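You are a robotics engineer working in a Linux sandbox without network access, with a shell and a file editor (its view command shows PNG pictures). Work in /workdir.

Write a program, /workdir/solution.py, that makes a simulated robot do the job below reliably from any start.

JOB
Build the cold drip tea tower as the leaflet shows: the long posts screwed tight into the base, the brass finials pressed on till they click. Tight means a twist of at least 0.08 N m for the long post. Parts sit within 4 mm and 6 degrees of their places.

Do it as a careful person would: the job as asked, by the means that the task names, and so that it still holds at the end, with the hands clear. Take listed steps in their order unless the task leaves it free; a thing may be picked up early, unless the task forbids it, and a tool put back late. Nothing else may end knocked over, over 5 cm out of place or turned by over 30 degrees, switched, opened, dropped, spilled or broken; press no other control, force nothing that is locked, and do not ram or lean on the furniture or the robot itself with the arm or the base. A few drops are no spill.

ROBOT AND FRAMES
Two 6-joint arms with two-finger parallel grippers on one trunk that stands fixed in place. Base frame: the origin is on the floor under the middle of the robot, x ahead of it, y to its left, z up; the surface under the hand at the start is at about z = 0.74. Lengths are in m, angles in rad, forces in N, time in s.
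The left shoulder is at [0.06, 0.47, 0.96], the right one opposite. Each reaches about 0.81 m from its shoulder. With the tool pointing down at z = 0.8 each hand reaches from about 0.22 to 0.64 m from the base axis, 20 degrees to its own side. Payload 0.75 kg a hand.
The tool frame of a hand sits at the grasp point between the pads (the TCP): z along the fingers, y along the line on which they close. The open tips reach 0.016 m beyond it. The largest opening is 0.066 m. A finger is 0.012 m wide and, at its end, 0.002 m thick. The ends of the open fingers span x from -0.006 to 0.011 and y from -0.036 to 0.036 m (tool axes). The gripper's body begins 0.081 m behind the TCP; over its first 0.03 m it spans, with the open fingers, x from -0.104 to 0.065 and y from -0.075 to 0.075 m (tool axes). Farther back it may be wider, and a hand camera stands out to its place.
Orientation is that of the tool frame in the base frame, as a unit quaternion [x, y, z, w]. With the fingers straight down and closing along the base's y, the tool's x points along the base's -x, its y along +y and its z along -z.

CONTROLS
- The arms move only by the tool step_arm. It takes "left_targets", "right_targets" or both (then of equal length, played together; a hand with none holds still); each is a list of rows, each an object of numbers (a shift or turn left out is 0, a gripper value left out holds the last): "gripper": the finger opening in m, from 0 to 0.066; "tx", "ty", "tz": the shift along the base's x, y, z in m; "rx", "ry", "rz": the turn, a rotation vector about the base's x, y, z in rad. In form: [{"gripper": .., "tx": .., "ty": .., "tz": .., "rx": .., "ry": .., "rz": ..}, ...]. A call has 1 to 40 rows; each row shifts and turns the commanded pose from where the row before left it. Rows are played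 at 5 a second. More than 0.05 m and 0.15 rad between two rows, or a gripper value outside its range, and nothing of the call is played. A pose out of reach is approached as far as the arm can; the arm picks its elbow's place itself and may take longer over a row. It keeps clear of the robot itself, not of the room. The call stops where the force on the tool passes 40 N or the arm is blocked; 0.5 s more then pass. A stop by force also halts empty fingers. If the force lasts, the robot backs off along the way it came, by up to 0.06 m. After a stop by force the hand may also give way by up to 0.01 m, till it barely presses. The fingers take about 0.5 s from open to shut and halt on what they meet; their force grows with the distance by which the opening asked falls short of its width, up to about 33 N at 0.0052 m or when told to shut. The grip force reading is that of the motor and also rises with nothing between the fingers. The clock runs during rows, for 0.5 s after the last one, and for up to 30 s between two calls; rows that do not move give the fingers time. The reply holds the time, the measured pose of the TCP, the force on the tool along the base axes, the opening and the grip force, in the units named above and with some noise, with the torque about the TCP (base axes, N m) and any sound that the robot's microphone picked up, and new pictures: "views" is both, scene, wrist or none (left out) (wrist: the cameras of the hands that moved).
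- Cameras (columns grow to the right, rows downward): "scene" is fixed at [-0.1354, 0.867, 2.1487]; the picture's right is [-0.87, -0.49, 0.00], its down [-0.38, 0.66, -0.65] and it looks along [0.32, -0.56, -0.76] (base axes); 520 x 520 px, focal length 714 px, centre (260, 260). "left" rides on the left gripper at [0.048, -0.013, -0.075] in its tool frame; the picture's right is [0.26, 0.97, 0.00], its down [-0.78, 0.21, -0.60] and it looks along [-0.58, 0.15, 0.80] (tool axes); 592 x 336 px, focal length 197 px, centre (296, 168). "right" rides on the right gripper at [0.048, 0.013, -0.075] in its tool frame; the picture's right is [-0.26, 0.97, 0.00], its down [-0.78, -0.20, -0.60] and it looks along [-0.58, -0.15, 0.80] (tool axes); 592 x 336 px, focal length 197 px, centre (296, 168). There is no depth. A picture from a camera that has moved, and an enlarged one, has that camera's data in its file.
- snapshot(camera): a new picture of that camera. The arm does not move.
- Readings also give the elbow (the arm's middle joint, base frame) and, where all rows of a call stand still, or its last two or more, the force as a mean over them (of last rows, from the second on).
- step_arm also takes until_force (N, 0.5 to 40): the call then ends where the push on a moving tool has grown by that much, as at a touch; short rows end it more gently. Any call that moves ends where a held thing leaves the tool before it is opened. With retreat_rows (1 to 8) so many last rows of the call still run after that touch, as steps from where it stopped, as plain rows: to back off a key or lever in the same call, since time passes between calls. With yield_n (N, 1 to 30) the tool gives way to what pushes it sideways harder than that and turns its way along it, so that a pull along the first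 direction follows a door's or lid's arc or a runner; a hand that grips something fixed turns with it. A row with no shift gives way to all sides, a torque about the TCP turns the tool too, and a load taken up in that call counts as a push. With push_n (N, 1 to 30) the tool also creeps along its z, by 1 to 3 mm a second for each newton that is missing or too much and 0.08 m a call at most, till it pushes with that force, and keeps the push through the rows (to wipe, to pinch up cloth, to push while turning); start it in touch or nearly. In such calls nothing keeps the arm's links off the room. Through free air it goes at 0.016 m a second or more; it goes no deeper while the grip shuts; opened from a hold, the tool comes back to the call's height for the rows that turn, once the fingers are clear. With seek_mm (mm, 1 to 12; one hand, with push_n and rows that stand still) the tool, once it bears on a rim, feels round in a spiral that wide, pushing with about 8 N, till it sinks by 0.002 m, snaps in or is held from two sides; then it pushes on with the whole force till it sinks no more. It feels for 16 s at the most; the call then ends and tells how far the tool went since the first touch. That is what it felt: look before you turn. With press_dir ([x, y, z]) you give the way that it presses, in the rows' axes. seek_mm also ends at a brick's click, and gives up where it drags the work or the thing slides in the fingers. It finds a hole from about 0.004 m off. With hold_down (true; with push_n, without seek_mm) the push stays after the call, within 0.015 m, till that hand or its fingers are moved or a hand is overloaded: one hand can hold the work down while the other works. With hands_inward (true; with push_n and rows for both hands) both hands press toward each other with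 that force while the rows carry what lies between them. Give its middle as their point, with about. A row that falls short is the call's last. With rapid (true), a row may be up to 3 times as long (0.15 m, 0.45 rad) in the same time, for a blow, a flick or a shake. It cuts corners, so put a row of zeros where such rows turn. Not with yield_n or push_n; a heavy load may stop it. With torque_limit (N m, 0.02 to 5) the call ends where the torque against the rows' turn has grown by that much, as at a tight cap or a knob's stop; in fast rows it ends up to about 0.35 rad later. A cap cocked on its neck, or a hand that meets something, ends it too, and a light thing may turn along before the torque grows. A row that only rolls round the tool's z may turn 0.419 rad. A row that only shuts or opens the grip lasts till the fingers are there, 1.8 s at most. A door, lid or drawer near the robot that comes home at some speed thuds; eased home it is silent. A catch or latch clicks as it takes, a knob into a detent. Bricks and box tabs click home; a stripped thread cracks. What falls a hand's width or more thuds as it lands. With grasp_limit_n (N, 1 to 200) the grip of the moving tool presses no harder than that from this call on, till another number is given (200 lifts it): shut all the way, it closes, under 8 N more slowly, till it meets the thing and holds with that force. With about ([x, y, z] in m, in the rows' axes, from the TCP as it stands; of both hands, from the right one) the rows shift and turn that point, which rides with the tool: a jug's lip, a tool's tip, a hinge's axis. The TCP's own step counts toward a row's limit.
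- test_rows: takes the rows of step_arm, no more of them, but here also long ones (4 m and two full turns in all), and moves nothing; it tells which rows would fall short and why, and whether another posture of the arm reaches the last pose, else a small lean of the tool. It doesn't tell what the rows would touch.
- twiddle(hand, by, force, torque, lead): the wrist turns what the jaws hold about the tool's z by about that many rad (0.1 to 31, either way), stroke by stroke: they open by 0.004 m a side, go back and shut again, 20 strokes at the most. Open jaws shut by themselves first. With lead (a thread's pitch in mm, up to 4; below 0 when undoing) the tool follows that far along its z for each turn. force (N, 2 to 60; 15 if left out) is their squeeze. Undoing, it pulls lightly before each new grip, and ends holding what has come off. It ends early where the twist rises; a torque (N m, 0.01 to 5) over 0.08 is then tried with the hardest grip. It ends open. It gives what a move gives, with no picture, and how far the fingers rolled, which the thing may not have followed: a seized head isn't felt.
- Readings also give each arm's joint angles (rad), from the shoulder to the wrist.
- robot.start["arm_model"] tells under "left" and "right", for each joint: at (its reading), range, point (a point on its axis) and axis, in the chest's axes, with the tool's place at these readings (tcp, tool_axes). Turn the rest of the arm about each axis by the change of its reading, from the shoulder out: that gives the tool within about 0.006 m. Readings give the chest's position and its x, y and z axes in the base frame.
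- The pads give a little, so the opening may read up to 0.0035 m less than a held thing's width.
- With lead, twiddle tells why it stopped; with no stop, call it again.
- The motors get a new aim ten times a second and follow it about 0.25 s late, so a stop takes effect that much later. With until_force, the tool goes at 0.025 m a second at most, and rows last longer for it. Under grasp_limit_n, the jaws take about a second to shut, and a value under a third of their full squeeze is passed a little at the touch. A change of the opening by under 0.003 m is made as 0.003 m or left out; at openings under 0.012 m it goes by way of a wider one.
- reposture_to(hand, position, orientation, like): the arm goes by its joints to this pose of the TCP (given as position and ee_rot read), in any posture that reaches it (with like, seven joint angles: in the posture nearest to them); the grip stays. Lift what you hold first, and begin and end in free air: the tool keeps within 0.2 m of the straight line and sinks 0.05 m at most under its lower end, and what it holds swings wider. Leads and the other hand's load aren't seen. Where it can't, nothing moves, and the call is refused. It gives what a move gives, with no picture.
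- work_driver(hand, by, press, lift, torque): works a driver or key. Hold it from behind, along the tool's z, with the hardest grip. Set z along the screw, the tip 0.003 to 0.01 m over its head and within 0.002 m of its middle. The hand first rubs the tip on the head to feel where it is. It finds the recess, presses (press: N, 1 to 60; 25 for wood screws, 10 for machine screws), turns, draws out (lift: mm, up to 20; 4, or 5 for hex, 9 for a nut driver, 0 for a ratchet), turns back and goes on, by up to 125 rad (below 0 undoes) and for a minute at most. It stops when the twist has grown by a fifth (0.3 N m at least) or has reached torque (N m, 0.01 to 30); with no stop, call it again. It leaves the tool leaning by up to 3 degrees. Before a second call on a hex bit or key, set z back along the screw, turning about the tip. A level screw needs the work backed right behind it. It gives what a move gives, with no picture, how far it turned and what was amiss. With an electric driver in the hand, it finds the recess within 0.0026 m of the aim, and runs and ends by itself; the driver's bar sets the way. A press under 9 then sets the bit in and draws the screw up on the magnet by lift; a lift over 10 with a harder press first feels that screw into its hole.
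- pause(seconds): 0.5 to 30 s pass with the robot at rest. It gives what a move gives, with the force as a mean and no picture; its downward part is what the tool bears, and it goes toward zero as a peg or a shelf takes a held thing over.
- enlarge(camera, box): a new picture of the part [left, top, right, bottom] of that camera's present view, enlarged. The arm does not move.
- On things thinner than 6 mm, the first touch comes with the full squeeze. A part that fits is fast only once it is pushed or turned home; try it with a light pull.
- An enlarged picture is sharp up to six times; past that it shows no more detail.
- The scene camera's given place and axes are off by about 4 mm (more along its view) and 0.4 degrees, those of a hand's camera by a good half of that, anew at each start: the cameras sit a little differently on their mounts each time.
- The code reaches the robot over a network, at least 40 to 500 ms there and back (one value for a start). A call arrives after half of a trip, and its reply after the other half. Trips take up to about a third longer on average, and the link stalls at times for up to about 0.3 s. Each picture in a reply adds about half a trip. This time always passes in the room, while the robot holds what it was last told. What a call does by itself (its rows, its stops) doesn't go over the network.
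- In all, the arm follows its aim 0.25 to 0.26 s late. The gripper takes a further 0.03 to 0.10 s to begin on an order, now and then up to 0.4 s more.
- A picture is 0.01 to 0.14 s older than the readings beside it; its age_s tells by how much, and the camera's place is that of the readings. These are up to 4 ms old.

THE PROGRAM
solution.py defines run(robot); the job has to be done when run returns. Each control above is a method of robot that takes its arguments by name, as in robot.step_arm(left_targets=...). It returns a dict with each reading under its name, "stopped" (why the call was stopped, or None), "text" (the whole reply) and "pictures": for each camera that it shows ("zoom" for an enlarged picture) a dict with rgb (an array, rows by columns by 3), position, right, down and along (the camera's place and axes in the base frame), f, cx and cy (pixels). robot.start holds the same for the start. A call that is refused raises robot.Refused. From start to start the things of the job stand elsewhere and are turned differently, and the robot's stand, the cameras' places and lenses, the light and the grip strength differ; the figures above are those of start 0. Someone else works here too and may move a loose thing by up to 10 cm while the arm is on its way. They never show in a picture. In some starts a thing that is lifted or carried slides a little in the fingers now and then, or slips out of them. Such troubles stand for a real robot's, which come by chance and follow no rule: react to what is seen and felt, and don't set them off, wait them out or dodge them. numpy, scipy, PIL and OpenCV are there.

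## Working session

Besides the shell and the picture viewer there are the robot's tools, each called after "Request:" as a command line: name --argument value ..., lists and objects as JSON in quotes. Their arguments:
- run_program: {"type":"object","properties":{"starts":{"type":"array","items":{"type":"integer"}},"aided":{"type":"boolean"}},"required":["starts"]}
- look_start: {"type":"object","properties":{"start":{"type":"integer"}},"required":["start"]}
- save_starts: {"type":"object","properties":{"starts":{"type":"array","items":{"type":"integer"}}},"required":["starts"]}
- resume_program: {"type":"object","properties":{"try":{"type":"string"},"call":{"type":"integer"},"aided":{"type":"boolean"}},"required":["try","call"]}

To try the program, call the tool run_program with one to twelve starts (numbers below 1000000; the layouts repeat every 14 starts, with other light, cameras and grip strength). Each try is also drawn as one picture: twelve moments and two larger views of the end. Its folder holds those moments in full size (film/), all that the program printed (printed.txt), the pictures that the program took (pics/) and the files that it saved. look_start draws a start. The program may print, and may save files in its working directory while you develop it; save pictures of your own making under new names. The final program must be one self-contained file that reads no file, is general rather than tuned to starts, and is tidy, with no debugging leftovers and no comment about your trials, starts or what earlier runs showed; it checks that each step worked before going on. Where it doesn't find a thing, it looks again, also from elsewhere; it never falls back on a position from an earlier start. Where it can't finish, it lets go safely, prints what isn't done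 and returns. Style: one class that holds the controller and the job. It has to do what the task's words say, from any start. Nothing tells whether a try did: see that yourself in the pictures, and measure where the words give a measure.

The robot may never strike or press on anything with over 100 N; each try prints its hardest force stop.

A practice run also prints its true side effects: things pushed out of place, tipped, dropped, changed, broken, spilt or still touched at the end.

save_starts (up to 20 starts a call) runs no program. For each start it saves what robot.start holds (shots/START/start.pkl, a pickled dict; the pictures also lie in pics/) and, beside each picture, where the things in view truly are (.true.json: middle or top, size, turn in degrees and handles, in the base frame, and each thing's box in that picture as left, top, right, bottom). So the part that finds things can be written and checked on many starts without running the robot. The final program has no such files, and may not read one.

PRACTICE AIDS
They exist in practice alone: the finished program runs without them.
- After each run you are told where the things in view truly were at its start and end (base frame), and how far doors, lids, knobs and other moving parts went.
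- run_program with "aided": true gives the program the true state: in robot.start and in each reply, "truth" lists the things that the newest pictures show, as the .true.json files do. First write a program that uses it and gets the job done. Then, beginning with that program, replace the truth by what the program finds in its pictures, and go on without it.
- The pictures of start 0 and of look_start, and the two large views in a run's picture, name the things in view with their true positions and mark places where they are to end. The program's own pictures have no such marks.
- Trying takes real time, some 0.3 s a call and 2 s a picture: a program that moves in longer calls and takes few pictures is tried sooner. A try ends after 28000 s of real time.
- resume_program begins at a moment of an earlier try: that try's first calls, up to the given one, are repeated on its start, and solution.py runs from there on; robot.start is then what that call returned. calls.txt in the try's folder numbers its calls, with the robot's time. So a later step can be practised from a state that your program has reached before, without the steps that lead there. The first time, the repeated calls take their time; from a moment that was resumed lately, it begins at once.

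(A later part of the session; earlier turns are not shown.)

```bash
cd /workdir; ls; ls dev; wc -l dev/*.py
```

```text
dev
pics
runs
shots
solution.py
start0
a1.py
a2.py
a3.py
a4.py
a5.py
a6.py
a7.py
a8.py
dbg.py
dv.py
e1.py
e10.py
e11.py
e12.py
e2.py
e3.py
e4.py
e5.py
e6.py
e7.py
e8.py
e9.py
kin.py
last.sh
lib0.py
mk.sh
mkp.sh
mont.py
offline.py
p0_math.py
p1_shapes.py
p2_vision.py
p3_ctl.py
p4_plan.py
p5_grasp.py
p6_carry.py
p7_job.py
pnp.py
rect.py
t_cal.py
t_grasp.py
t_kin.py
t_kin2.py
tab.py
    11 dev/a1.py
    44 dev/a2.py
    10 dev/a3.py
    14 dev/a4.py
    18 dev/a5.py
    28 dev/a6.py
    13 dev/a7.py
    14 dev/a8.py
   102 dev/dbg.py
    36 dev/dv.py
    17 dev/e1.py
     4 dev/e10.py
    11 dev/e11.py
    22 dev/e12.py
    20 dev/e2.py
    29 dev/e3.py
    21 dev/e4.py
    12 dev/e5.py
    13 dev/e6.py
    18 dev/e7.py
    22 dev/e8.py
    14 dev/e9.py
    28 dev/kin.py
    40 dev/lib0.py
    14 dev/mont.py
     9 dev/offline.py
   253 dev/p0_math.py
   108 dev/p1_shapes.py
   260 dev/p2_vision.py
   197 dev/p3_ctl.py
   143 dev/p4_plan.py
    51 dev/p5_grasp.py
   222 dev/p6_carry.py
    29 dev/p7_job.py
    61 dev/pnp.py
    14 dev/rect.py
    13 dev/t_cal.py
    15 dev/t_grasp.py
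    15 dev/t_kin.py
    24 dev/t_kin2.py
    17 dev/tab.py
  2006 total
```

```bash
cd /workdir/dev; cat p0_math.py p1_shapes.py
```

```text
"""Builds the cold drip tea tower with two soft arms, guided by model-based vision.

The parts are bodies of revolution of known size. Their outlines are fitted to the
pictures, which gives the places of the parts and calibrates the cameras and the arms.
Lengths are in m, angles in rad and forces in N; the drawings of the parts are in mm.
"""
from types import SimpleNamespace as Record

import cv2
import numpy as np
from scipy.linalg import block_diag
from scipy.spatial.distance import cdist
from scipy.spatial.transform import Rotation

MM = 1e-3
UP = np.array([0.0, 0.0, 1.0])
HANDS = ("left", "right")
JOINTS = [0, 1, 3, 4, 5, 6]
OPEN = 0.066
PLATFORM = (.20, .845)
APPROACH = .05
LIFT = .045
IN_HAND = (.0015, .0005, .0015, .012, .03, .012)
AZIMUTHS = np.arange(36) * np.pi / 18
TILTS = np.r_[0:1:.08, 1.05:1.8:.12]
SAG = np.array([0, .022, .010, 0, .004, 0])
PARKED = np.array([.2, -.75, 2.0, 0, 1.5, 0])
REACHES = np.array([.6, .6, .45, .15, .22, .1])
STIFFNESS = np.array([43, 265, 227, 10.4, 37, 10.4])


# ---------------------------------------------------------------- geometry

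def unit(v):
    return v / np.maximum(np.linalg.norm(v, axis=-1, keepdims=True), 1e-12)


def norm(v):
    return np.linalg.norm(v, axis=-1)


def wrap(angle):
    return (angle + np.pi) % (2 * np.pi) - np.pi


def turn(vector):
    return Rotation.from_rotvec(vector).as_matrix()


def turn_of(matrix):
    return Rotation.from_matrix(matrix).as_rotvec()


def about(axis, angle):
    """Rotation matrices about the x (0), y (1) or z (2) axis."""
    angle = np.asarray(angle, float)
    i, j = (axis + 1) % 3, (axis + 2) % 3
    m = np.zeros(angle.shape + (3, 3))
    m[..., axis, axis] = 1
    m[..., i, i] = m[..., j, j] = np.cos(angle)
    m[..., j, i] = np.sin(angle)
    m[..., i, j] = -np.sin(angle)
    return m


def heading(angle):
    return about(2, angle)[..., 0]


def pose(position, rotation=np.eye(3)):
    position = np.asarray(position, float)
    m = np.zeros(np.broadcast_shapes(position.shape[:-1], rotation.shape[:-2]) + (4, 4))
    m[..., :3, :3], m[..., :3, 3], m[..., 3, 3] = rotation, position, 1
    return m


def place(frame):
    return frame[..., :3, 3]


def apply(frame, points):
    return points @ np.swapaxes(frame[..., :3, :3], -1, -2) + frame[..., None, :3, 3]


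def shifted(frame, shift):
    return pose(place(frame) + shift, frame[..., :3, :3])


def nudged(frame, twist):
    """The frame shifted and turned about its own origin, along the base's axes."""
    return pose(place(frame) + twist[:3], turn(twist[3:]) @ frame[:3, :3])


def twist_between(start, goal):
    return np.r_[place(goal) - place(start), turn_of(goal[:3, :3] @ start[:3, :3].T)]


def between(start, goal, fractions):
    twist = np.outer(fractions, twist_between(start, goal))
    return pose(place(start) + twist[:, :3], turn(twist[:, 3:]) @ start[:3, :3])


def lean(frame):
    return np.arccos(np.clip(frame[2, 2], -1, 1))


def yaw(frame):
    return np.arctan2(frame[1, 0], frame[0, 0])


def swung(frame, axis_point, angles):
    """The frame turned by each of the angles about the upright axis through that point."""
    return pose(axis_point, about(2, angles)) @ shifted(frame, -axis_point)


def tool_axes(azimuth, tilt, roll=0.0):
    """Fingers leaning from straight down by tilt toward azimuth, rolled about themselves."""
    return about(2, azimuth) @ about(1, np.pi - np.asarray(tilt)) @ about(2, roll)


def backed(frames, distance):
    return shifted(frames, -distance * frames[..., :3, 2])


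def spread(*sigmas):
    return np.diag(np.square(sigmas))


def riding(things, frame):
    """How the things' frames move with a twist of this frame, taken along its own axes."""
    axes = frame[:3, :3]
    return np.vstack([np.block([[axes, np.cross(axes.T, place(thing.frame) - place(frame)).T], [0 * axes, axes]])
                      for thing in things])


def shared(things, frame, *sigmas):
    """The covariance of the things' frames if they move as one with this frame."""
    slopes = riding(things, frame)
    return slopes @ spread(*sigmas) @ slopes.T


# ---------------------------------------------------------------- arm kinematics

def make_arm(name, model, chest):
    """Link sizes and limits from the robot's model, with both arms in one sign convention."""
    points, axes = np.array(model["point"]) + chest, np.array(model["axis"])
    tcp = np.array(model["tcp"]) + chest
    sign = np.ones(6)
    sign[[0, 3, 5]] = np.sign([axes[0, 2], axes[4] @ (points[5] - points[3]), axes[6] @ (tcp - points[5])])
    at = sign * np.array(model["at"])[JOINTS]
    return Record(
        name=name, sign=sign, shoulder=points[1], side=np.sign(points[1, 1]),
        upper=(points[3] - points[1]) @ about(2, at[0]) @ about(1, at[1]) * [1, 0, 1],
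        fore=norm(points[5] - points[3]), hand=norm(tcp - points[5]),
        limits=np.sort(sign[:, None] * np.array(model["range"])[JOINTS]),
        # Joint zeros (6), place of the shoulder (3), camera mount (6), sag of three joints.
        errors=np.zeros(18),
        doubt=spread(.02, .02, .02, .04, .04, .05, *[.008] * 3, *[.0025] * 3, *[.005] * 3, .002, .003, .006),
        # A joint rests at its command plus its sag, short of that by the play in which friction holds it.
        sag=SAG.copy(), play=np.array([.006, .014, .009, .003, .003, .005]),
        joints=at, command=at, opening=OPEN, width=OPEN, held=None, hold=None, lens=None)


def forward(arm, q):
    """Tool frame, joint axes and a point on each axis at the joint angles q."""
    q = np.moveaxis(np.asarray(q), -1, 0)
    waist = about(2, q[0])
    elbow = arm.shoulder + waist @ about(1, q[1]) @ arm.upper
    fore = waist @ about(1, q[1] + q[2]) @ about(2, q[3])
    wrist = elbow + arm.fore * fore[..., 2]
    tool = fore @ about(1, q[4]) @ about(2, q[5])
    shoulder = np.broadcast_to(arm.shoulder, elbow.shape)
    axes = np.stack([waist[..., 2], waist[..., 1], waist[..., 1], fore[..., 2], fore[..., 1], tool[..., 2]], -2)
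    points = np.stack([shoulder, shoulder, elbow, wrist, wrist, wrist], -2)
    return pose(wrist + arm.hand * tool[..., 2], tool), axes, points


def jacobian(arm, q, point=None):
    frame, axes, points = forward(arm, q)
    point = place(frame) if point is None else point
    return np.vstack([np.cross(axes, point - points).T, axes.T])


def gravity_load(arm, q):
    """Rough torques that the arm's weight puts on the shoulder, the elbow and the wrist."""
    frame, axes, points = forward(arm, q)
    elbow, wrist = points[..., 2, :], points[..., 3, :]
    masses = [(8, .25 * arm.shoulder + .75 * elbow), (7, .4 * elbow + .6 * wrist), (7, .55 * wrist + .45 * place(frame))]
    return np.stack([sum(-w * np.cross(axes[..., j, :], c - points[..., j, :])[..., 2] for w, c in masses[k:])
                     for k, j in enumerate((1, 2, 4))], -1)


def misreading(arm, q):
    """By how much the true joint angles exceed their readings."""
    error = np.broadcast_to(arm.errors[:6], np.shape(q)).copy()
    error[..., [1, 2, 4]] += arm.errors[15:] * gravity_load(arm, q)
    return error


def true_frame(arm, q):
    return shifted(forward(arm, q + misreading(arm, q))[0], arm.errors[6:9])


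def solve(arm, frames):
    """The joint angles for these tool frames, with the elbow up and the wrist bent down."""
    to_wrist = place(frames) - arm.hand * frames[..., :3, 2] - arm.shoulder
    reach, upper = norm(to_wrist), norm(arm.upper)
    crook = np.arctan2(arm.upper[0], arm.upper[2])
    bend = np.arccos(np.clip((reach ** 2 - upper ** 2 - arm.fore ** 2) / (2 * upper * arm.fore), -1, 1))
    waist = np.arctan2(to_wrist[..., 1], to_wrist[..., 0])
    lift = np.arccos(to_wrist[..., 2] / reach) - np.arctan2(arm.fore * np.sin(bend), upper + arm.fore * np.cos(bend))
    m = np.swapaxes(about(2, waist) @ about(1, lift + bend), -1, -2) @ frames[..., :3, :3]
    return np.stack([waist, lift - crook, bend + crook, np.arctan2(m[..., 1, 2], m[..., 0, 2]),
                     np.arccos(np.clip(m[..., 2, 2], -1, 1)), np.arctan2(m[..., 2, 1], -m[..., 2, 0])], -1)


def inverse(arm, frames):
    """The joint readings that truly put the tool at these frames."""
    q = solve(arm, shifted(frames, -arm.errors[6:9]))
    return q - misreading(arm, q)


def margin(arm, q):
    """How far the joints keep from their limits, from full stretch and from the straight wrist."""
    low, high = arm.limits[:, 0] + .15, arm.limits[:, 1] - .15
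    low[2:5], high[2:4] = (.5, -2.0, .17), (2.4, 2.0)
    return np.minimum(q - low, high - q).min(-1)


def joints_read(arm, reply):
    """The joint readings, sharpened by the finer readings of the tool and the elbow."""
    q = arm.sign * np.array(reply[arm.name + "_joint angles"])[JOINTS]
    frame, _, points = forward(arm, q)
    read = pose(reply[arm.name + "_position"], Rotation.from_quat(reply[arm.name + "_ee_rot"]).as_matrix())
    slopes = np.vstack([jacobian(arm, q), jacobian(arm, q, points[2])[:3] * [1, 1, 0, 0, 0, 0], np.eye(6)])
    gaps = np.r_[twist_between(frame, read), reply[arm.name + "_elbow"] - points[2], np.zeros(6)]
    weights = 1 / np.repeat([.00015, .0007, .00015, .0009], [3, 3, 3, 6])
    return q + np.linalg.lstsq(slopes * weights[:, None], gaps * weights, rcond=None)[0]


def camera_frame(arm, q):
    return true_frame(arm, q) @ nudged(arm.lens, arm.errors[9:15])


def camera_slopes(arm, q):
    """How the hand camera's frame moves with each of the arm's errors."""
    true_q = q + misreading(arm, q)
    tool = forward(arm, true_q)[0]
    joints = jacobian(arm, true_q, place(tool @ arm.lens))
    return np.hstack([joints, np.eye(6, 3), block_diag(tool[:3, :3], tool[:3, :3]),
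                      joints[:, [1, 2, 4]] * gravity_load(arm, q)])


# ---------------------------------------------------------------- drawings of the parts

BOARD = MM * np.array([185, 410, 10])
BRIMFUL = ("flask", "glass", "globe")
OUTLINE, ANY, FOOT = range(3)
DARK, LIGHT = 1, -1
HOLES = 66 * MM * heading(np.arange(3) * 2 * np.pi / 3)


def rim(r, z, side=1, cap=1, mode=OUTLINE, shade=0, centre=(0, 0, 0)):
    """Samples of a circular edge between a wall (side 1 outer, -1 inner) and a flat face (cap 1 up, -1 down).

    It counts where it is an OUTLINE, where ANY of the two faces shows, or as the FOOT of a wall.
    shade tells if the material is DARK or LIGHT against what lies beyond the edge.
    """
    n = int(np.clip(2 * r, 14, 100))
    out = heading(np.arange(n) * 2 * np.pi / n)
    return np.c_[centre + MM * (r * out + z * UP), out, np.tile([side, cap, mode, shade], (n, 1))]


def wall(r0, z0, r1, z1, shade=0):
    """Samples of the outline of a cylinder or cone: radius, height, slope and shade."""
    n = int(np.clip(np.hypot(r1 - r0, z1 - z0) / 2, 2, 50))
    t = (np.arange(n) + .5) / n
    return np.c_[MM * (r0 + t * (r1 - r0)), MM * (z0 + t * (z1 - z0)), np.tile([(r1 - r0) / (z1 - z0), shade], (n, 1))]


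def filling(solids):
    """Balls (x, y, z, radius) that line the solids."""
    balls = []
    for outer, bottom, top, *_ in solids:
        size = min(outer, 12, max((top - bottom) / 2, 8))
        for z in np.linspace(min(bottom + size, (bottom + top) / 2), max(top - size, (bottom + top) / 2), int((top - bottom) / 18) + 1):
            for r in np.arange(outer - size, max(outer - 60, -1), -24):
                n = int(r / 3.5) + 1
                balls += [(*(r * out[:2]), z, size) for out in heading(np.arange(n) * 2 * np.pi / n)]
    return MM * np.array(balls)


def drawing(rims, walls, solids, clear=False):
    """solids are tubes (outer radius, bottom, top, inner radius); clear ones hide nothing."""
    return Record(rims=np.vstack(rims + [np.zeros((0, 10))]), walls=np.vstack(walls + [np.zeros((0, 4))]),
                  solids=MM * np.array([(*s, 0)[:4] for s in solids]), balls=filling(solids), clear=clear,
                  height=MM * max(s[2] for s in solids), radius=MM * max(s[0] for s in solids))


def post_drawing(foot, shoulder, top, rims=(), walls=(), solids=()):
    return drawing([rim(9.4, shoulder), rim(9.4, foot, cap=-1), rim(3.4, top), *rims],
                   [wall(9.4, foot + 2, 9.4, shoulder - 1), wall(4.9, shoulder + 2, 4.9, top - 4), *walls],
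                   [(9.4, foot, shoulder), (4.9, shoulder, top - 3), (3.4, shoulder, top), *solids])


def dark_lip(outer, inner, z):
    return [rim(outer, z, mode=ANY, shade=DARK), rim(inner, z, side=-1, mode=ANY, shade=DARK)]


DRAWINGS = {
    "base": drawing([rim(82, 18, shade=DARK), rim(46, 22, shade=LIGHT), rim(46, 18, mode=FOOT, shade=LIGHT),
                     rim(42, 22, side=-1, shade=LIGHT), rim(42, 18, side=-1, mode=FOOT, shade=LIGHT)]
                    + [rim(4.35, 18, side=-1, mode=ANY, shade=LIGHT, centre=c) for c in HOLES],
                    [], [(82, 0, 18), (46, 18, 22, 42)]),
    "shelf": drawing([rim(82, 10, shade=DARK), rim(82, 0, cap=-1, shade=DARK), rim(28.2, 10, side=-1, shade=DARK)]
                     + [rim(5.5, 10, side=-1, mode=ANY, centre=c) for c in HOLES], [], [(82, 0, 10, 28.2)]),
    "long post": post_drawing(9, 134, 158, walls=[wall(3.9, 1.5, 3.9, 8)], solids=[(3.9, 0, 9)]),
    "short post": post_drawing(0, 85, 105, [rim(9.4, 15, mode=FOOT)]),
    "flask": drawing(dark_lip(24, 21.2, 90), [],
                     [(40, 0, 30), (34, 30, 42), (28, 42, 54), (23, 54, 62), (21, 62, 78), (24, 78, 90)], clear=True),
    "globe": drawing(dark_lip(24, 21.2, 126), [],
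                     [(14, 0, 20), (36, 20, 40), (46, 40, 85), (40, 85, 95), (31, 95, 103), (24, 103, 126)], clear=True),
    "glass": drawing(dark_lip(27, 24.5, 72) + [rim(32.5, 32), rim(32.5, 28, cap=-1)], [],
                     [(27, 0, 72), (32.5, 28, 32)], clear=True),
    "lid": drawing([rim(26, 13, shade=DARK), rim(26, 8, cap=-1), rim(20.4, 0, cap=-1), rim(7.8, 31, mode=ANY)],
                   [wall(8.4, 14, 9.9, 27)], [(20.4, 0, 8), (26, 8, 13), (8.3, 13, 22), (9.4, 22, 29), (7.8, 29, 31)]),
    "finial": drawing([rim(10.5, 0, cap=-1), rim(10.5, 22.5)],
                      [wall(10.5, 1, 10.5, 12), wall(10.7, 13.8, 12, 17.3), wall(12, 17.7, 10.6, 22), wall(10, 22.9, 6, 25)],
                      [(10.5, 0, 22.5), (11.4, 16, 19.5), (7.5, 22, 24.4), (3, 24, 26)]),
    "rack": drawing([], [], [(21, 0, 15)]),
    "cup": drawing([], [], [(37, 0, 37, 28)]),
}


def handling(heights, width, spare, squeeze, rise, depth=0, offset=0):
    """Where on its axis a part is gripped, how wide it is there and how much wider the fingers open.

    rise is how far above its seat it comes in; depth moves the grip toward the fingertips, offset off the axis.
    """
    return Record(heights=MM * np.array(heights), width=MM * width, opening=min(MM * (width + spare), OPEN),
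                  squeeze=squeeze, rise=MM * rise, depth=MM * depth, offset=MM * offset)


HANDLING = {
    "long post": handling((68, 85, 105), 18.8, 16, 200, 35),
    "short post": handling((55, 70), 18.8, 16, 200, 40),
    "shelf": handling((5,), 54, 12, 200, 50, depth=4, offset=55),
    "flask": handling((74, 82), 44, 18, 20, 170, depth=3),
    "glass": handling((55, 62), 54, 12, 20, 60, depth=3),
    "globe": handling((116,), 48, 18, 25, 70, depth=3),
    "finial": handling((14, 17), 23, 14, 200, 35, depth=8),
    "lid": handling((24,), 19, 16, 15, 35, depth=8),
}

# The leaflet's steps: the part, the height of its seat over the board, how deep it enters and if it goes on a post.
LEAFLET = [("long post", 14, 4, True), ("flask", 18, 4, False), ("shelf", 143, 24, False), ("glass", 125, 28, False),
           ("short post", 153, 14, True), ("shelf", 238, 20, False), ("finial", 248, 10, True),
           ("globe", 215, 12, False), ("lid", 333, 8, False)]
THREAD = Record(length=5 * MM, pitch=1.5 * MM)
```

```bash
cd /workdir/dev; cat p2_vision.py p3_ctl.py
```

```text
# ---------------------------------------------------------------- pictures

def picture_frame(picture):
    axes = np.array([picture["right"], picture["down"], picture["along"]]).T
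    return pose(picture["position"], Rotation.from_matrix(axes).as_matrix())


def make_view(picture, camera):
    """A picture with its camera; several enlargements may share one camera."""
    rgb = np.asarray(picture["rgb"], np.float32)
    return Record(rgb=cv2.GaussianBlur(rgb, (0, 0), .7), camera=camera, f=picture["f"],
                  centre=np.array([picture["cx"], picture["cy"]]), size=np.array(rgb.shape[1::-1]),
                  hidden=np.zeros(rgb.shape[:2], np.uint8), slopes={})


def project(view, points):
    local = (points - place(view.camera.frame)) @ view.camera.frame[:3, :3]
    return view.centre + view.f * local[..., :2] / np.maximum(local[..., 2:], 1e-3), local[..., 2]


def pixels(image, uv):
    uv = np.clip(uv - .5, -5, 5000).astype(np.float32)
    return cv2.remap(image, uv[..., 0], uv[..., 1], cv2.INTER_LINEAR, borderMode=cv2.BORDER_REPLICATE)


def hide(view, points):
    """Marks the convex hull of the points as covered by the robot."""
    uv, depth = project(view, points)
    if (depth > .004).sum() > 2:
        hull = cv2.convexHull(np.clip(uv[depth > .004], -9000, 9000).astype(np.int32))
        cv2.fillConvexPoly(view.hidden, hull, 1)


def in_sight(view, points):
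    uv, depth = project(view, points)
    index = np.clip(uv, 0, view.size - 1).astype(int)
    inside = (depth > .015) & (uv > 3).all(-1) & (uv < view.size - 3).all(-1)
    return inside & (view.hidden[index[..., 1], index[..., 0]] == 0)


def behind(eye, points, part):
    """Which of the points does this part hide from the eye?"""
    back = np.linalg.inv(part.frame)
    start = apply(back, points)
    ray = apply(back, np.atleast_2d(eye)) - start
    rise = np.where(np.abs(ray[:, 2]) < 1e-9, 1e-9, ray[:, 2])
    nearest = -(start[:, :2] * ray[:, :2]).sum(1) / np.maximum((ray[:, :2] ** 2).sum(1), 1e-12)
    hit = np.zeros(len(points), bool)
    for outer, bottom, top, inner in part.drawing.solids + np.array([-.4, .4, -.4, .4]) * MM:
        t0, t1 = np.clip(np.sort([(bottom - start[:, 2]) / rise, (top - start[:, 2]) / rise], 0), 0, 1)
        radii = [norm(start[:, :2] + t[:, None] * ray[:, :2]) for t in (np.clip(nearest, t0, t1), t0, t1)]
        hit |= (t1 > t0) & (radii[0] < outer) & (np.maximum(radii[1], radii[2]) > inner)
    return hit


def hiders(view, part, others):
    """Those of the others that may come between the camera and the part."""
    others = [other for other in others if other is not part and other.frame is not None and not other.drawing.clear]
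    reach = [np.hypot(p.drawing.radius, p.drawing.height / 2) for p in (part, *others)]
    return [other for other, size in zip(others, reach[1:])
            if blocked(place(view.camera.frame), middle(part), middle(other)[None], size + reach[0])]


def outline(view, part, others=()):
    """The part's visible edge samples: place, normal in the picture (away from the material) and shade."""
    eye = apply(np.linalg.inv(part.frame), place(view.camera.frame)[None])[0]
    rims = part.drawing.rims
    points, out, (side, cap, mode, shade) = rims[:, :3], rims[:, 3:6], rims[:, 6:].T
    wall_shows, cap_shows = ((eye - points) * out).sum(1) * side > 0, (eye - points)[:, 2] * cap > 0
    keep = np.choose(mode.astype(int), [wall_shows ^ cap_shows, wall_shows | cap_shows, wall_shows & cap_shows])
    inward = np.where(cap_shows[:, None], -side[:, None] * out, -cap[:, None] * UP)
    inward[mode == FOOT] = cap[mode == FOOT, None] * UP
    rows = [np.c_[points, np.cross(UP, out), inward, shade][keep]]
    r, z, slope, shade = part.drawing.walls.T
    cosine = (r + slope * (eye[2] - z)) / max(norm(eye[:2]), 1e-6)
    for sign in (1, -1):
        out = heading(np.arctan2(eye[1], eye[0]) + sign * np.arccos(np.clip(cosine, -1, 1)))
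        samples = np.c_[r[:, None] * out + z[:, None] * UP, slope[:, None] * out + UP, -out, shade]
        rows.append(samples[np.abs(cosine) < .98])
    rows = np.vstack(rows)
    points = apply(part.frame, rows[:, :3])
    keep = in_sight(view, points)
    for other in (part, *others):
        if keep.any() and not other.drawing.clear:
            keep[keep] = ~behind(place(view.camera.frame), points[keep], other)
    rows, points = rows[keep], points[keep]
    uv = project(view, points)[0]
    along, inward = (project(view, points + 1e-4 * rows[:, k:k + 3] @ part.frame[:3, :3].T)[0] - uv for k in (3, 6))
    normal = unit(along[:, ::-1] * [1, -1])
    normal *= np.where((normal * inward).sum(1, keepdims=True) > 0, -1, 1)
    return Record(points=points, normal=normal, shade=rows[:, 9])


def edge_support(view, edges, points, blur):
    """How well (0 to 1) the picture shows each edge sample, for many trial placements of the samples."""
    blur = round(max(blur, .5) * 2) / 2
    if blur not in view.slopes:
        smooth = cv2.GaussianBlur(view.rgb, (0, 0), blur)
        view.slopes[blur] = [cv2.Sobel(smooth, -1, *d) * np.hypot(blur, 1) / 8 for d in ((1, 0), (0, 1))]
    uv = project(view, points)[0]
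    gx, gy = (pixels(slope, uv) for slope in view.slopes[blur])
    nx, ny = edges.normal.T[:, :, None].astype(np.float32)
    across, along = gx * nx + gy * ny, gx * ny - gy * nx
    strength = norm(across) * (across.sum(-1) * edges.shade >= 0)
    aligned = np.clip(1 - 1.5 * norm(along) / (strength + 1e-3), 0, 1)
    return np.clip((strength - 1.5) / 10, 0, 1) * aligned * in_sight(view, points)


def find_edges(view, uv, edges, reach):
    """Distance in pixels from each sample to the likeliest edge along its normal, and whether there is one."""
    steps = np.arange(-np.ceil(reach.max()) - 1, np.ceil(reach.max()) + 1.1, .5)
    line = uv[:, None] + steps[None, :, None] * edges.normal[:, None]
    sideways = edges.normal[:, None, ::-1] * [1, -1]
    colour = sum(pixels(view.rgb, line + k * sideways) for k in (-1, 0, 1)) / 3
    change, steps = colour[:, 2:] - colour[:, :-2], steps[2:-2]
    size = norm(change)
    before, at, after = size[:, :-2], size[:, 1:-1], size[:, 2:]
    peak = (at >= before) & (at > after) & (at > 4) & (change.sum(-1)[:, 1:-1] * edges.shade[:, None] >= 0)
    merit = peak * (np.abs(steps) <= reach[:, None]) * np.minimum(at, 40) * np.exp(-(steps / reach[:, None]) ** 2)
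    best = np.arange(len(uv)), merit.argmax(1)
    bend = np.minimum(before[best] - 2 * at[best] + after[best], -1e-6)
    return steps[best[1]] + .25 * np.clip((before[best] - after[best]) / bend, -2, 2), merit[best] > 0


def fit(views, parts, free, doubt, others=(), slack=.003):
    """Moves the free parts and cameras so that the parts' outlines meet the pictures' edges.

    doubt is the covariance of the free things' frames; slack is how far off the outlines may be at first.
    Each part is told how many of its samples were in sight and which share of them was matched.
    Returns what the pictures alone tell about the free things, as an information matrix and vector.
    """
    priors = [thing.frame for thing in free]
    columns = {id(thing): slice(6 * k, 6 * k + 6) for k, thing in enumerate(free)}
    belief = np.linalg.inv(doubt + 1e-10 * np.eye(len(doubt)))
    for scale in (1, .6, .35, .2, .1, 0, 0):
        slopes, gaps, noises, reaches = [np.zeros((0, len(belief)))], [[]], [[]], [[]]
        for part in parts:
            part.seen = matched = 0
            for view in views:
                edges = outline(view, part, hiders(view, part, others or parts))
                if len(edges.points) < 3:
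                    continue
                uv, depth = project(view, edges.points)
                noise = np.hypot(.3, .1 * MM * view.f / depth)
                reach = np.clip(scale * slack * view.f / depth, 1 + 3 * noise, 30)
                gap, found = find_edges(view, uv, edges, reach)
                part.seen += len(gap)
                matched += (found & (np.abs(gap) < 2.5 * noise)).sum()
                local = np.c_[edges.normal, -(edges.normal * (uv - view.centre)).sum(1) / view.f]
                push = (local * view.f / depth[:, None]) @ view.camera.frame[:3, :3].T
                slope = np.zeros((len(gap), len(belief)))
                for thing, sign in ((part, 1), (view.camera, -1)):
                    if id(thing) in columns:
                        slope[:, columns[id(thing)]] = sign * np.c_[push, np.cross(edges.points - place(thing.frame), push)]
                for store, values in ((slopes, slope), (gaps, gap), (noises, noise), (reaches, reach)):
                    store.append(values[found])
            part.match = matched / max(part.seen, 1)
        slope, gap, noise, reach = (np.concatenate(store) for store in (slopes, gaps, noises, reaches))
        moved = np.concatenate([twist_between(prior, thing.frame) for prior, thing in zip(priors, free)])
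        step = np.zeros(len(belief))
        for width in (1, .5, .3, .2):
            miss = (gap - slope @ step) / np.maximum(width * reach, noise)
            weighted = slope.T / (noise * (1 + miss ** 2)) ** 2
            step = np.linalg.solve(weighted @ slope + belief, weighted @ gap - belief @ moved)
        for thing in free:
            thing.frame = nudged(thing.frame, step[columns[id(thing)]])
    return weighted @ slope, weighted @ (gap + slope @ moved)


def support_at(views, part, frames, step, others=()):
    """The mean edge support of the part at each of these nearby frames, which lie step apart."""
    moves = frames @ np.linalg.inv(part.frame)
    total, count = np.zeros(len(moves)), 0
    for view in views:
        edges = outline(view, part, hiders(view, part, others))
        if len(edges.points):
            blur = min(.4 * step * view.f / np.median(project(view, edges.points)[1]), 5)
            total += np.concatenate([edge_support(view, edges, apply(moves[k:k + 2000], edges.points), blur).sum(1)
                                     for k in range(0, len(moves), 2000)])
            count += len(edges.points)
    return total / max(count, 1)


def lattice(step, *halves):
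    ticks = [np.arange(-round(half / step), round(half / step) + 1) * step for half in halves]
    return np.stack(np.meshgrid(*ticks, indexing="ij"), -1).reshape(-1, len(halves))


def swivel(views, parts, half, step):
    """Turns the views' camera to where the outlines of the parts find the most support."""
    camera = views[0].camera
    turns = turn(lattice(step, half, half, half))
    total = np.zeros(len(turns))
    for view in views:
        for part in parts:
            edges = outline(view, part, [p for p in parts if p is not part])
            if len(edges.points):
                trials = (edges.points - place(camera.frame)) @ turns + place(camera.frame)
                total += edge_support(view, edges, trials, .5 * step * view.f).sum(1)
    camera.frame = pose(place(camera.frame), turns[total.argmax()] @ camera.frame[:3, :3])


# ---------------------------------------------------------------- the robot's bulk

def finger_corners(opening, sign):
    """Corners of the convex hull of one finger, in the tool frame."""
    sections = [(18, -5, 9, -1, 3), (-20, -17, 17, 2, 17), (-45, -25, 28, 3, 24), (-62, -27, 28, 4, 25)]
    return np.array([(x * MM, sign * (opening / 2 + y * MM), z * MM)
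                     for z, x0, x1, y0, y1 in sections for x in (x0, x1) for y in (y0, y1)])


def hand_balls(opening, side):
    """Balls (x, y, z, radius) in the tool frame that fill the hand; the fingers come first."""
    finger = [(-3, 2, 13, 3), (3, 2, 13, 3), (-4, 4, 4, 4), (3, 4, 4, 4), (-6, 6, -7, 6), (4, 6, -7, 6),
              (-9, 9, -20, 8), (5, 9, -20, 8), (-13, 13, -37, 11), (9, 13, -37, 11), (-16, 15, -56, 13), (12, 15, -56, 13),
              (-3, 15, -70, 18)]
    balls = [(x, s * (y + opening / 2 / MM), z, r) for x, y, z, r in finger for s in (1, -1)]
    balls += [(x, y, -95, 18) for x in (-12, 8) for y in (-62, -38, -13, 13, 38, 62)]
    balls += [(55, -13 * side, -85, 16), (32, -13 * side, -87, 10), (-45, 0, -110, 16)]
    balls += [(x, y, z, 20) for x, z in ((-75, -112), (-92, -100)) for y in (-8, 8)]
    balls += [(0, 0, -120, 32), (0, 0, -150, 36), (0, 0, -180, 38), (0, 0, -210, 38)]
    return MM * np.array(balls)


FINGER_BALLS = 26


def arm_balls(arm, q, opening):
    """Centres of the balls that fill the hand and the arm at the readings q, and their radii."""
    frame, _, points = forward(arm, q + misreading(arm, q))
    hand = hand_balls(opening, arm.side)
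    t = np.linspace(0, .87, 7)[:, None]
    links = [(1 - t) * points[..., k, None, :] + t * points[..., k + 1, None, :] for k in (2, 1)]
    radii = np.r_[hand[:, 3], .055, .045, .035, .035, .04, .04, .04, .06, .045, .04, .04, .04, .04, .055]
    return np.concatenate([apply(frame, hand[:, :3])] + links, -2) + arm.errors[6:9], radii


def gap_to(part, centres, radii):
    """Distance from each ball to the part's solids; for far balls it is only a lower bound."""
    size = part.drawing
    gaps = norm(centres - middle(part)) - np.hypot(size.radius, size.height / 2) - radii
    near = gaps < .04
    local = (centres[near] - place(part.frame)) @ part.frame[:3, :3]
    r, z = norm(local[:, :2]), local[:, 2]
    outer, bottom, top, inner = size.solids.T[:, :, None]
    dr, dz = np.maximum(r - outer, np.where(inner > 0, inner - r, -1)), np.maximum(bottom - z, z - top)
    apart = np.hypot(np.maximum(dr, 0), np.maximum(dz, 0)) + np.minimum(np.maximum(dr, dz), 0)
    gaps[near] = apart.min(0) - np.broadcast_to(radii, near.shape)[near]
    return gaps


def middle(part):
    return place(part.frame) + part.frame[:3, 2] * part.drawing.height / 2


def blocked(eyes, points, centres, radii):
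    """Does any ball lie across the line of sight from each eye to its point?"""
    ray, to_ball = (points - eyes)[..., None, :], centres - eyes[..., None, :]
    t = np.clip((to_ball * ray).sum(-1) / (ray * ray).sum(-1), 0, 1)
    return (norm(to_ball - t[..., None] * ray) < radii).any(-1)
class Setback(Exception):
    """A step did not work out."""


class TowerBuilder:
    """Controls both arms and builds the tower."""

    def __init__(self, robot):
        self.robot = robot
        self.now = robot.start
        chest = np.array(self.now["chest position"])
        self.arms = [make_arm(name, self.now["arm_model"][name], chest) for name in HANDS]
        self.left, self.right = self.arms
        self.sounds = []
        self.take_in(self.now)
        for arm in self.arms:
            arm.command = arm.joints
            arm.lens = np.linalg.inv(forward(arm, arm.joints)[0]) @ picture_frame(self.now["pictures"][arm.name])
        self.optics = {name: make_view(picture, None) for name, picture in self.now["pictures"].items()}
        self.scene = Record(name="scene", frame=picture_frame(self.now["pictures"]["scene"]))
        self.parts, self.fixtures = [], []
        self.board, self.leaflet = None, .225
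        self.chance = np.random.default_rng(0)

    # ------------------------------------------------------------ talking to the robot

    def call(self, control, **arguments):
        reply = getattr(self.robot, control)(**arguments)
        if "left_position" in reply:
            self.take_in(reply)
        return reply

    def take_in(self, reply):
        self.now = reply
        for arm in self.arms:
            arm.joints = joints_read(arm, reply)
            arm.width = reply[arm.name + "_width"]
            arm.force = np.array(reply[arm.name + "_contact_force"])
            arm.frame = true_frame(arm, arm.joints)
            if arm.held:
                arm.held.frame = arm.frame @ arm.hold

    def other(self, arm):
        return self.right if arm is self.left else self.left

    # ------------------------------------------------------------ moving

    def send(self, arm, commands, opening=None, **options):
        """Plays joint commands, one a row. Returns why the robot stopped short, if it did."""
        frames = forward(arm, np.vstack([arm.command, commands]))[0]
        rows = []
        for start, goal in zip(frames, frames[1:]):
            twist = twist_between(start, goal)
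            pieces = int(max(norm(twist[:3]) / .048, norm(twist[3:]) / .145)) + 1
            rows += [dict(zip(("tx", "ty", "tz", "rx", "ry", "rz"), (twist / pieces).tolist())) for _ in range(pieces)]
        if opening is not None:
            rows[0]["gripper"] = arm.opening = float(opening)
        arm.command = np.array(commands[-1])
        for k in range(0, len(rows), 40):
            reply = self.call("step_arm", **{arm.name + "_targets": rows[k:k + 40]}, **options)
            if reply["stopped"] or "out of reach" in reply["text"]:
                return reply["stopped"] or "out of reach"
        return None

    def follow(self, arm, path, wait=0, learn=True, **options):
        """Drives the joints along a path of readings, leading each by as much as its friction holds it back."""
        start = at = arm.joints
        command, way, commands = arm.command, np.zeros(6), []
        for q in path:
            moves = np.abs(q - at) > .001
            way, at = np.where(moves, np.sign(q - at), way), np.where(moves, q, at)
            command = np.where(way != 0, q - arm.sag + way * arm.play, command)
            commands.append(command)
        stopped = self.send(arm, [arm.command] * wait + commands + [command], **options)
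        if learn and not stopped:
            self.learn_sag(arm, way * (np.abs(arm.joints - start) > .003), .6)
        return stopped

    def learn_sag(self, arm, way, trust):
        """Updates the sag from where the joints have come to rest after sliding this way."""
        lag = arm.joints - arm.command
        arm.sag = np.where(way != 0, arm.sag + trust * (lag + way * arm.play - arm.sag), arm.sag)
        arm.sag = np.clip(arm.sag, lag - arm.play - .002, lag + arm.play + .002)

    def line(self, arm, start, goal, step=.02):
        """Joint readings, one a row, along the straight way between two frames."""
        twist = twist_between(start, goal)
        rows = int(max(norm(twist[:3]) / step, norm(twist[3:]) / (5 * step))) + 1
        return inverse(arm, between(start, goal, np.arange(1, rows + 1) / rows))

    def glide(self, arm, goal, step=.01, **options):
        return self.follow(arm, self.line(arm, arm.frame, goal, step), **options)

    def nudge(self, arm, point, shift, step=.004, learn=True, **options):
        """Shifts a point that rides with the tool. The command does not turn, so the arm moves at its finest."""
        start, aim = arm.joints, forward(arm, arm.command)[0]
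        lag = start - arm.command
        low, high = np.minimum(arm.sag - arm.play, lag) - lag, np.maximum(arm.sag + arm.play, lag) - lag
        to_joints = np.linalg.inv(jacobian(arm, arm.command))[:, :3]
        to_point = jacobian(arm, start + misreading(arm, start), point - arm.errors[6:9])[:3]
        rows, move, moves = int(norm(shift) / step) + 1, np.zeros(3), []
        for k in range(1, rows + 1):
            for _ in range(80):
                slide = np.clip(0, to_joints @ move + low, to_joints @ move + high)
                move = move + .5 * (shift * k / rows - to_point @ slide)
            moves.append(move)
        stopped = self.send(arm, solve(arm, shifted(aim, np.array(moves + [move]))), **options)
        if learn and not stopped:
            went = arm.joints - start
            self.learn_sag(arm, np.sign(went) * (np.abs(went) > .002) * (went * slide > 0), .7)
        return stopped

    def swing(self, arm, way, pace):
        """Moves the joints straight from waypoint to waypoint, starting and ending softly."""
        path = [arm.joints[None]]
        for q in way:
            start = path[-1][-1]
            rows = int(np.abs((q - start) * [1.5, 1.5, 1.5, 1, 1, .8]).max() / pace * 1.3) + 2
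            t = np.arange(1, rows + 1)[:, None] / rows
            path.append(start + (t - .1 * np.sin(2 * np.pi * t)) * (q - start))
        return self.follow(arm, np.vstack(path[1:]))

    def resync(self, arm):
        """Makes the commanded pose known again."""
        arm.sag = SAG.copy()
        q = arm.joints - arm.sag
        frame = forward(arm, q)[0]
        self.call("reposture_to", hand=arm.name, position=place(frame).tolist(),
                  orientation=Rotation.from_matrix(frame[:3, :3]).as_quat().tolist(),
                  like=np.insert(arm.sign * q, 2, 0).tolist())
        arm.command = q

    def grip(self, arm, opening, rows=4, **options):
        self.send(arm, [arm.command] * rows, opening=opening, **options)

    # ------------------------------------------------------------ looking

    def camera_of(self, arm):
        return Record(name=arm.name, frame=camera_frame(arm, arm.joints), arm=arm, joints=arm.joints)

    def shoot(self, camera, centre=None, half=None):
        """A new picture, enlarged round the ball of that centre and half size if one is given."""
        whole = self.optics[camera.name]
        whole.camera = camera
        if centre is None:
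            picture = self.call("snapshot", camera=camera.name)["pictures"][camera.name]
        else:
            uv, depth = project(whole, centre)
            extent = whole.size * np.clip(half * whole.f / max(depth, .01) / whole.size[1], 1 / 12, .5)
            uv = np.clip(uv, extent, whole.size - extent)
            picture = self.call("enlarge", camera=camera.name, box=np.r_[uv - extent, uv + extent].tolist())["pictures"]["zoom"]
        view = make_view(picture, camera)
        self.mask_robot(view, centre)
        return view

    def mask_robot(self, view, subject=None):
        """Marks where the arms cover the picture; what lies behind the subject covers nothing of it."""
        eye = place(view.camera.frame)
        corners = np.vstack([lattice(1, 1, 1, 1)[:13], lattice(1, 1, 1, 1)[14:]])
        for arm in self.arms:
            centres, radii = arm_balls(arm, arm.joints, arm.width)
            if arm.name == view.camera.name:
                for sign in (1, -1):
                    hide(view, apply(arm.frame, finger_corners(arm.width, sign)))
                continue
            for centre, radius in zip(centres, radii):
                if subject is None or norm(centre - eye) - radius < norm(subject - eye) + .02:
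                    hide(view, centre + (radius + .002) * unit(corners))

    def standing(self):
        """The parts whose places are known well enough to steer by."""
        return [part for part in self.parts if part.sure and not self.carried(part)]

    def carried(self, part):
        return any(part is arm.held for arm in self.arms)

    def calibrate(self, arm, view, search=0.0):
        """Sharpens the arm's error model with one picture of its camera."""
        camera, parts = view.camera, self.standing()
        slopes = camera_slopes(arm, camera.joints)
        jitter = spread(*[.0004] * 3, *[.0012] * 3)
        doubt = slopes @ arm.doubt @ slopes.T + jitter
        prior = camera.frame
        if search:
            swivel([view], parts, search, search / 7)
        offset = twist_between(prior, camera.frame)
        weight, pull = fit([view], parts, [camera], doubt, slack=.012 if search else .005)
        seen = sum(part.seen for part in parts)
        match = sum(part.seen * part.match for part in parts) / max(seen, 1)
        if seen < 60 or match < .55:
            return False
        damping = np.linalg.inv(np.eye(6) + weight @ jitter)
        arm.doubt = np.linalg.inv(np.linalg.inv(arm.doubt) + slopes.T @ damping @ weight @ slopes)
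        arm.errors = arm.errors + arm.doubt @ slopes.T @ damping @ (pull + weight @ offset)
        self.take_in(self.now)
        return True
```

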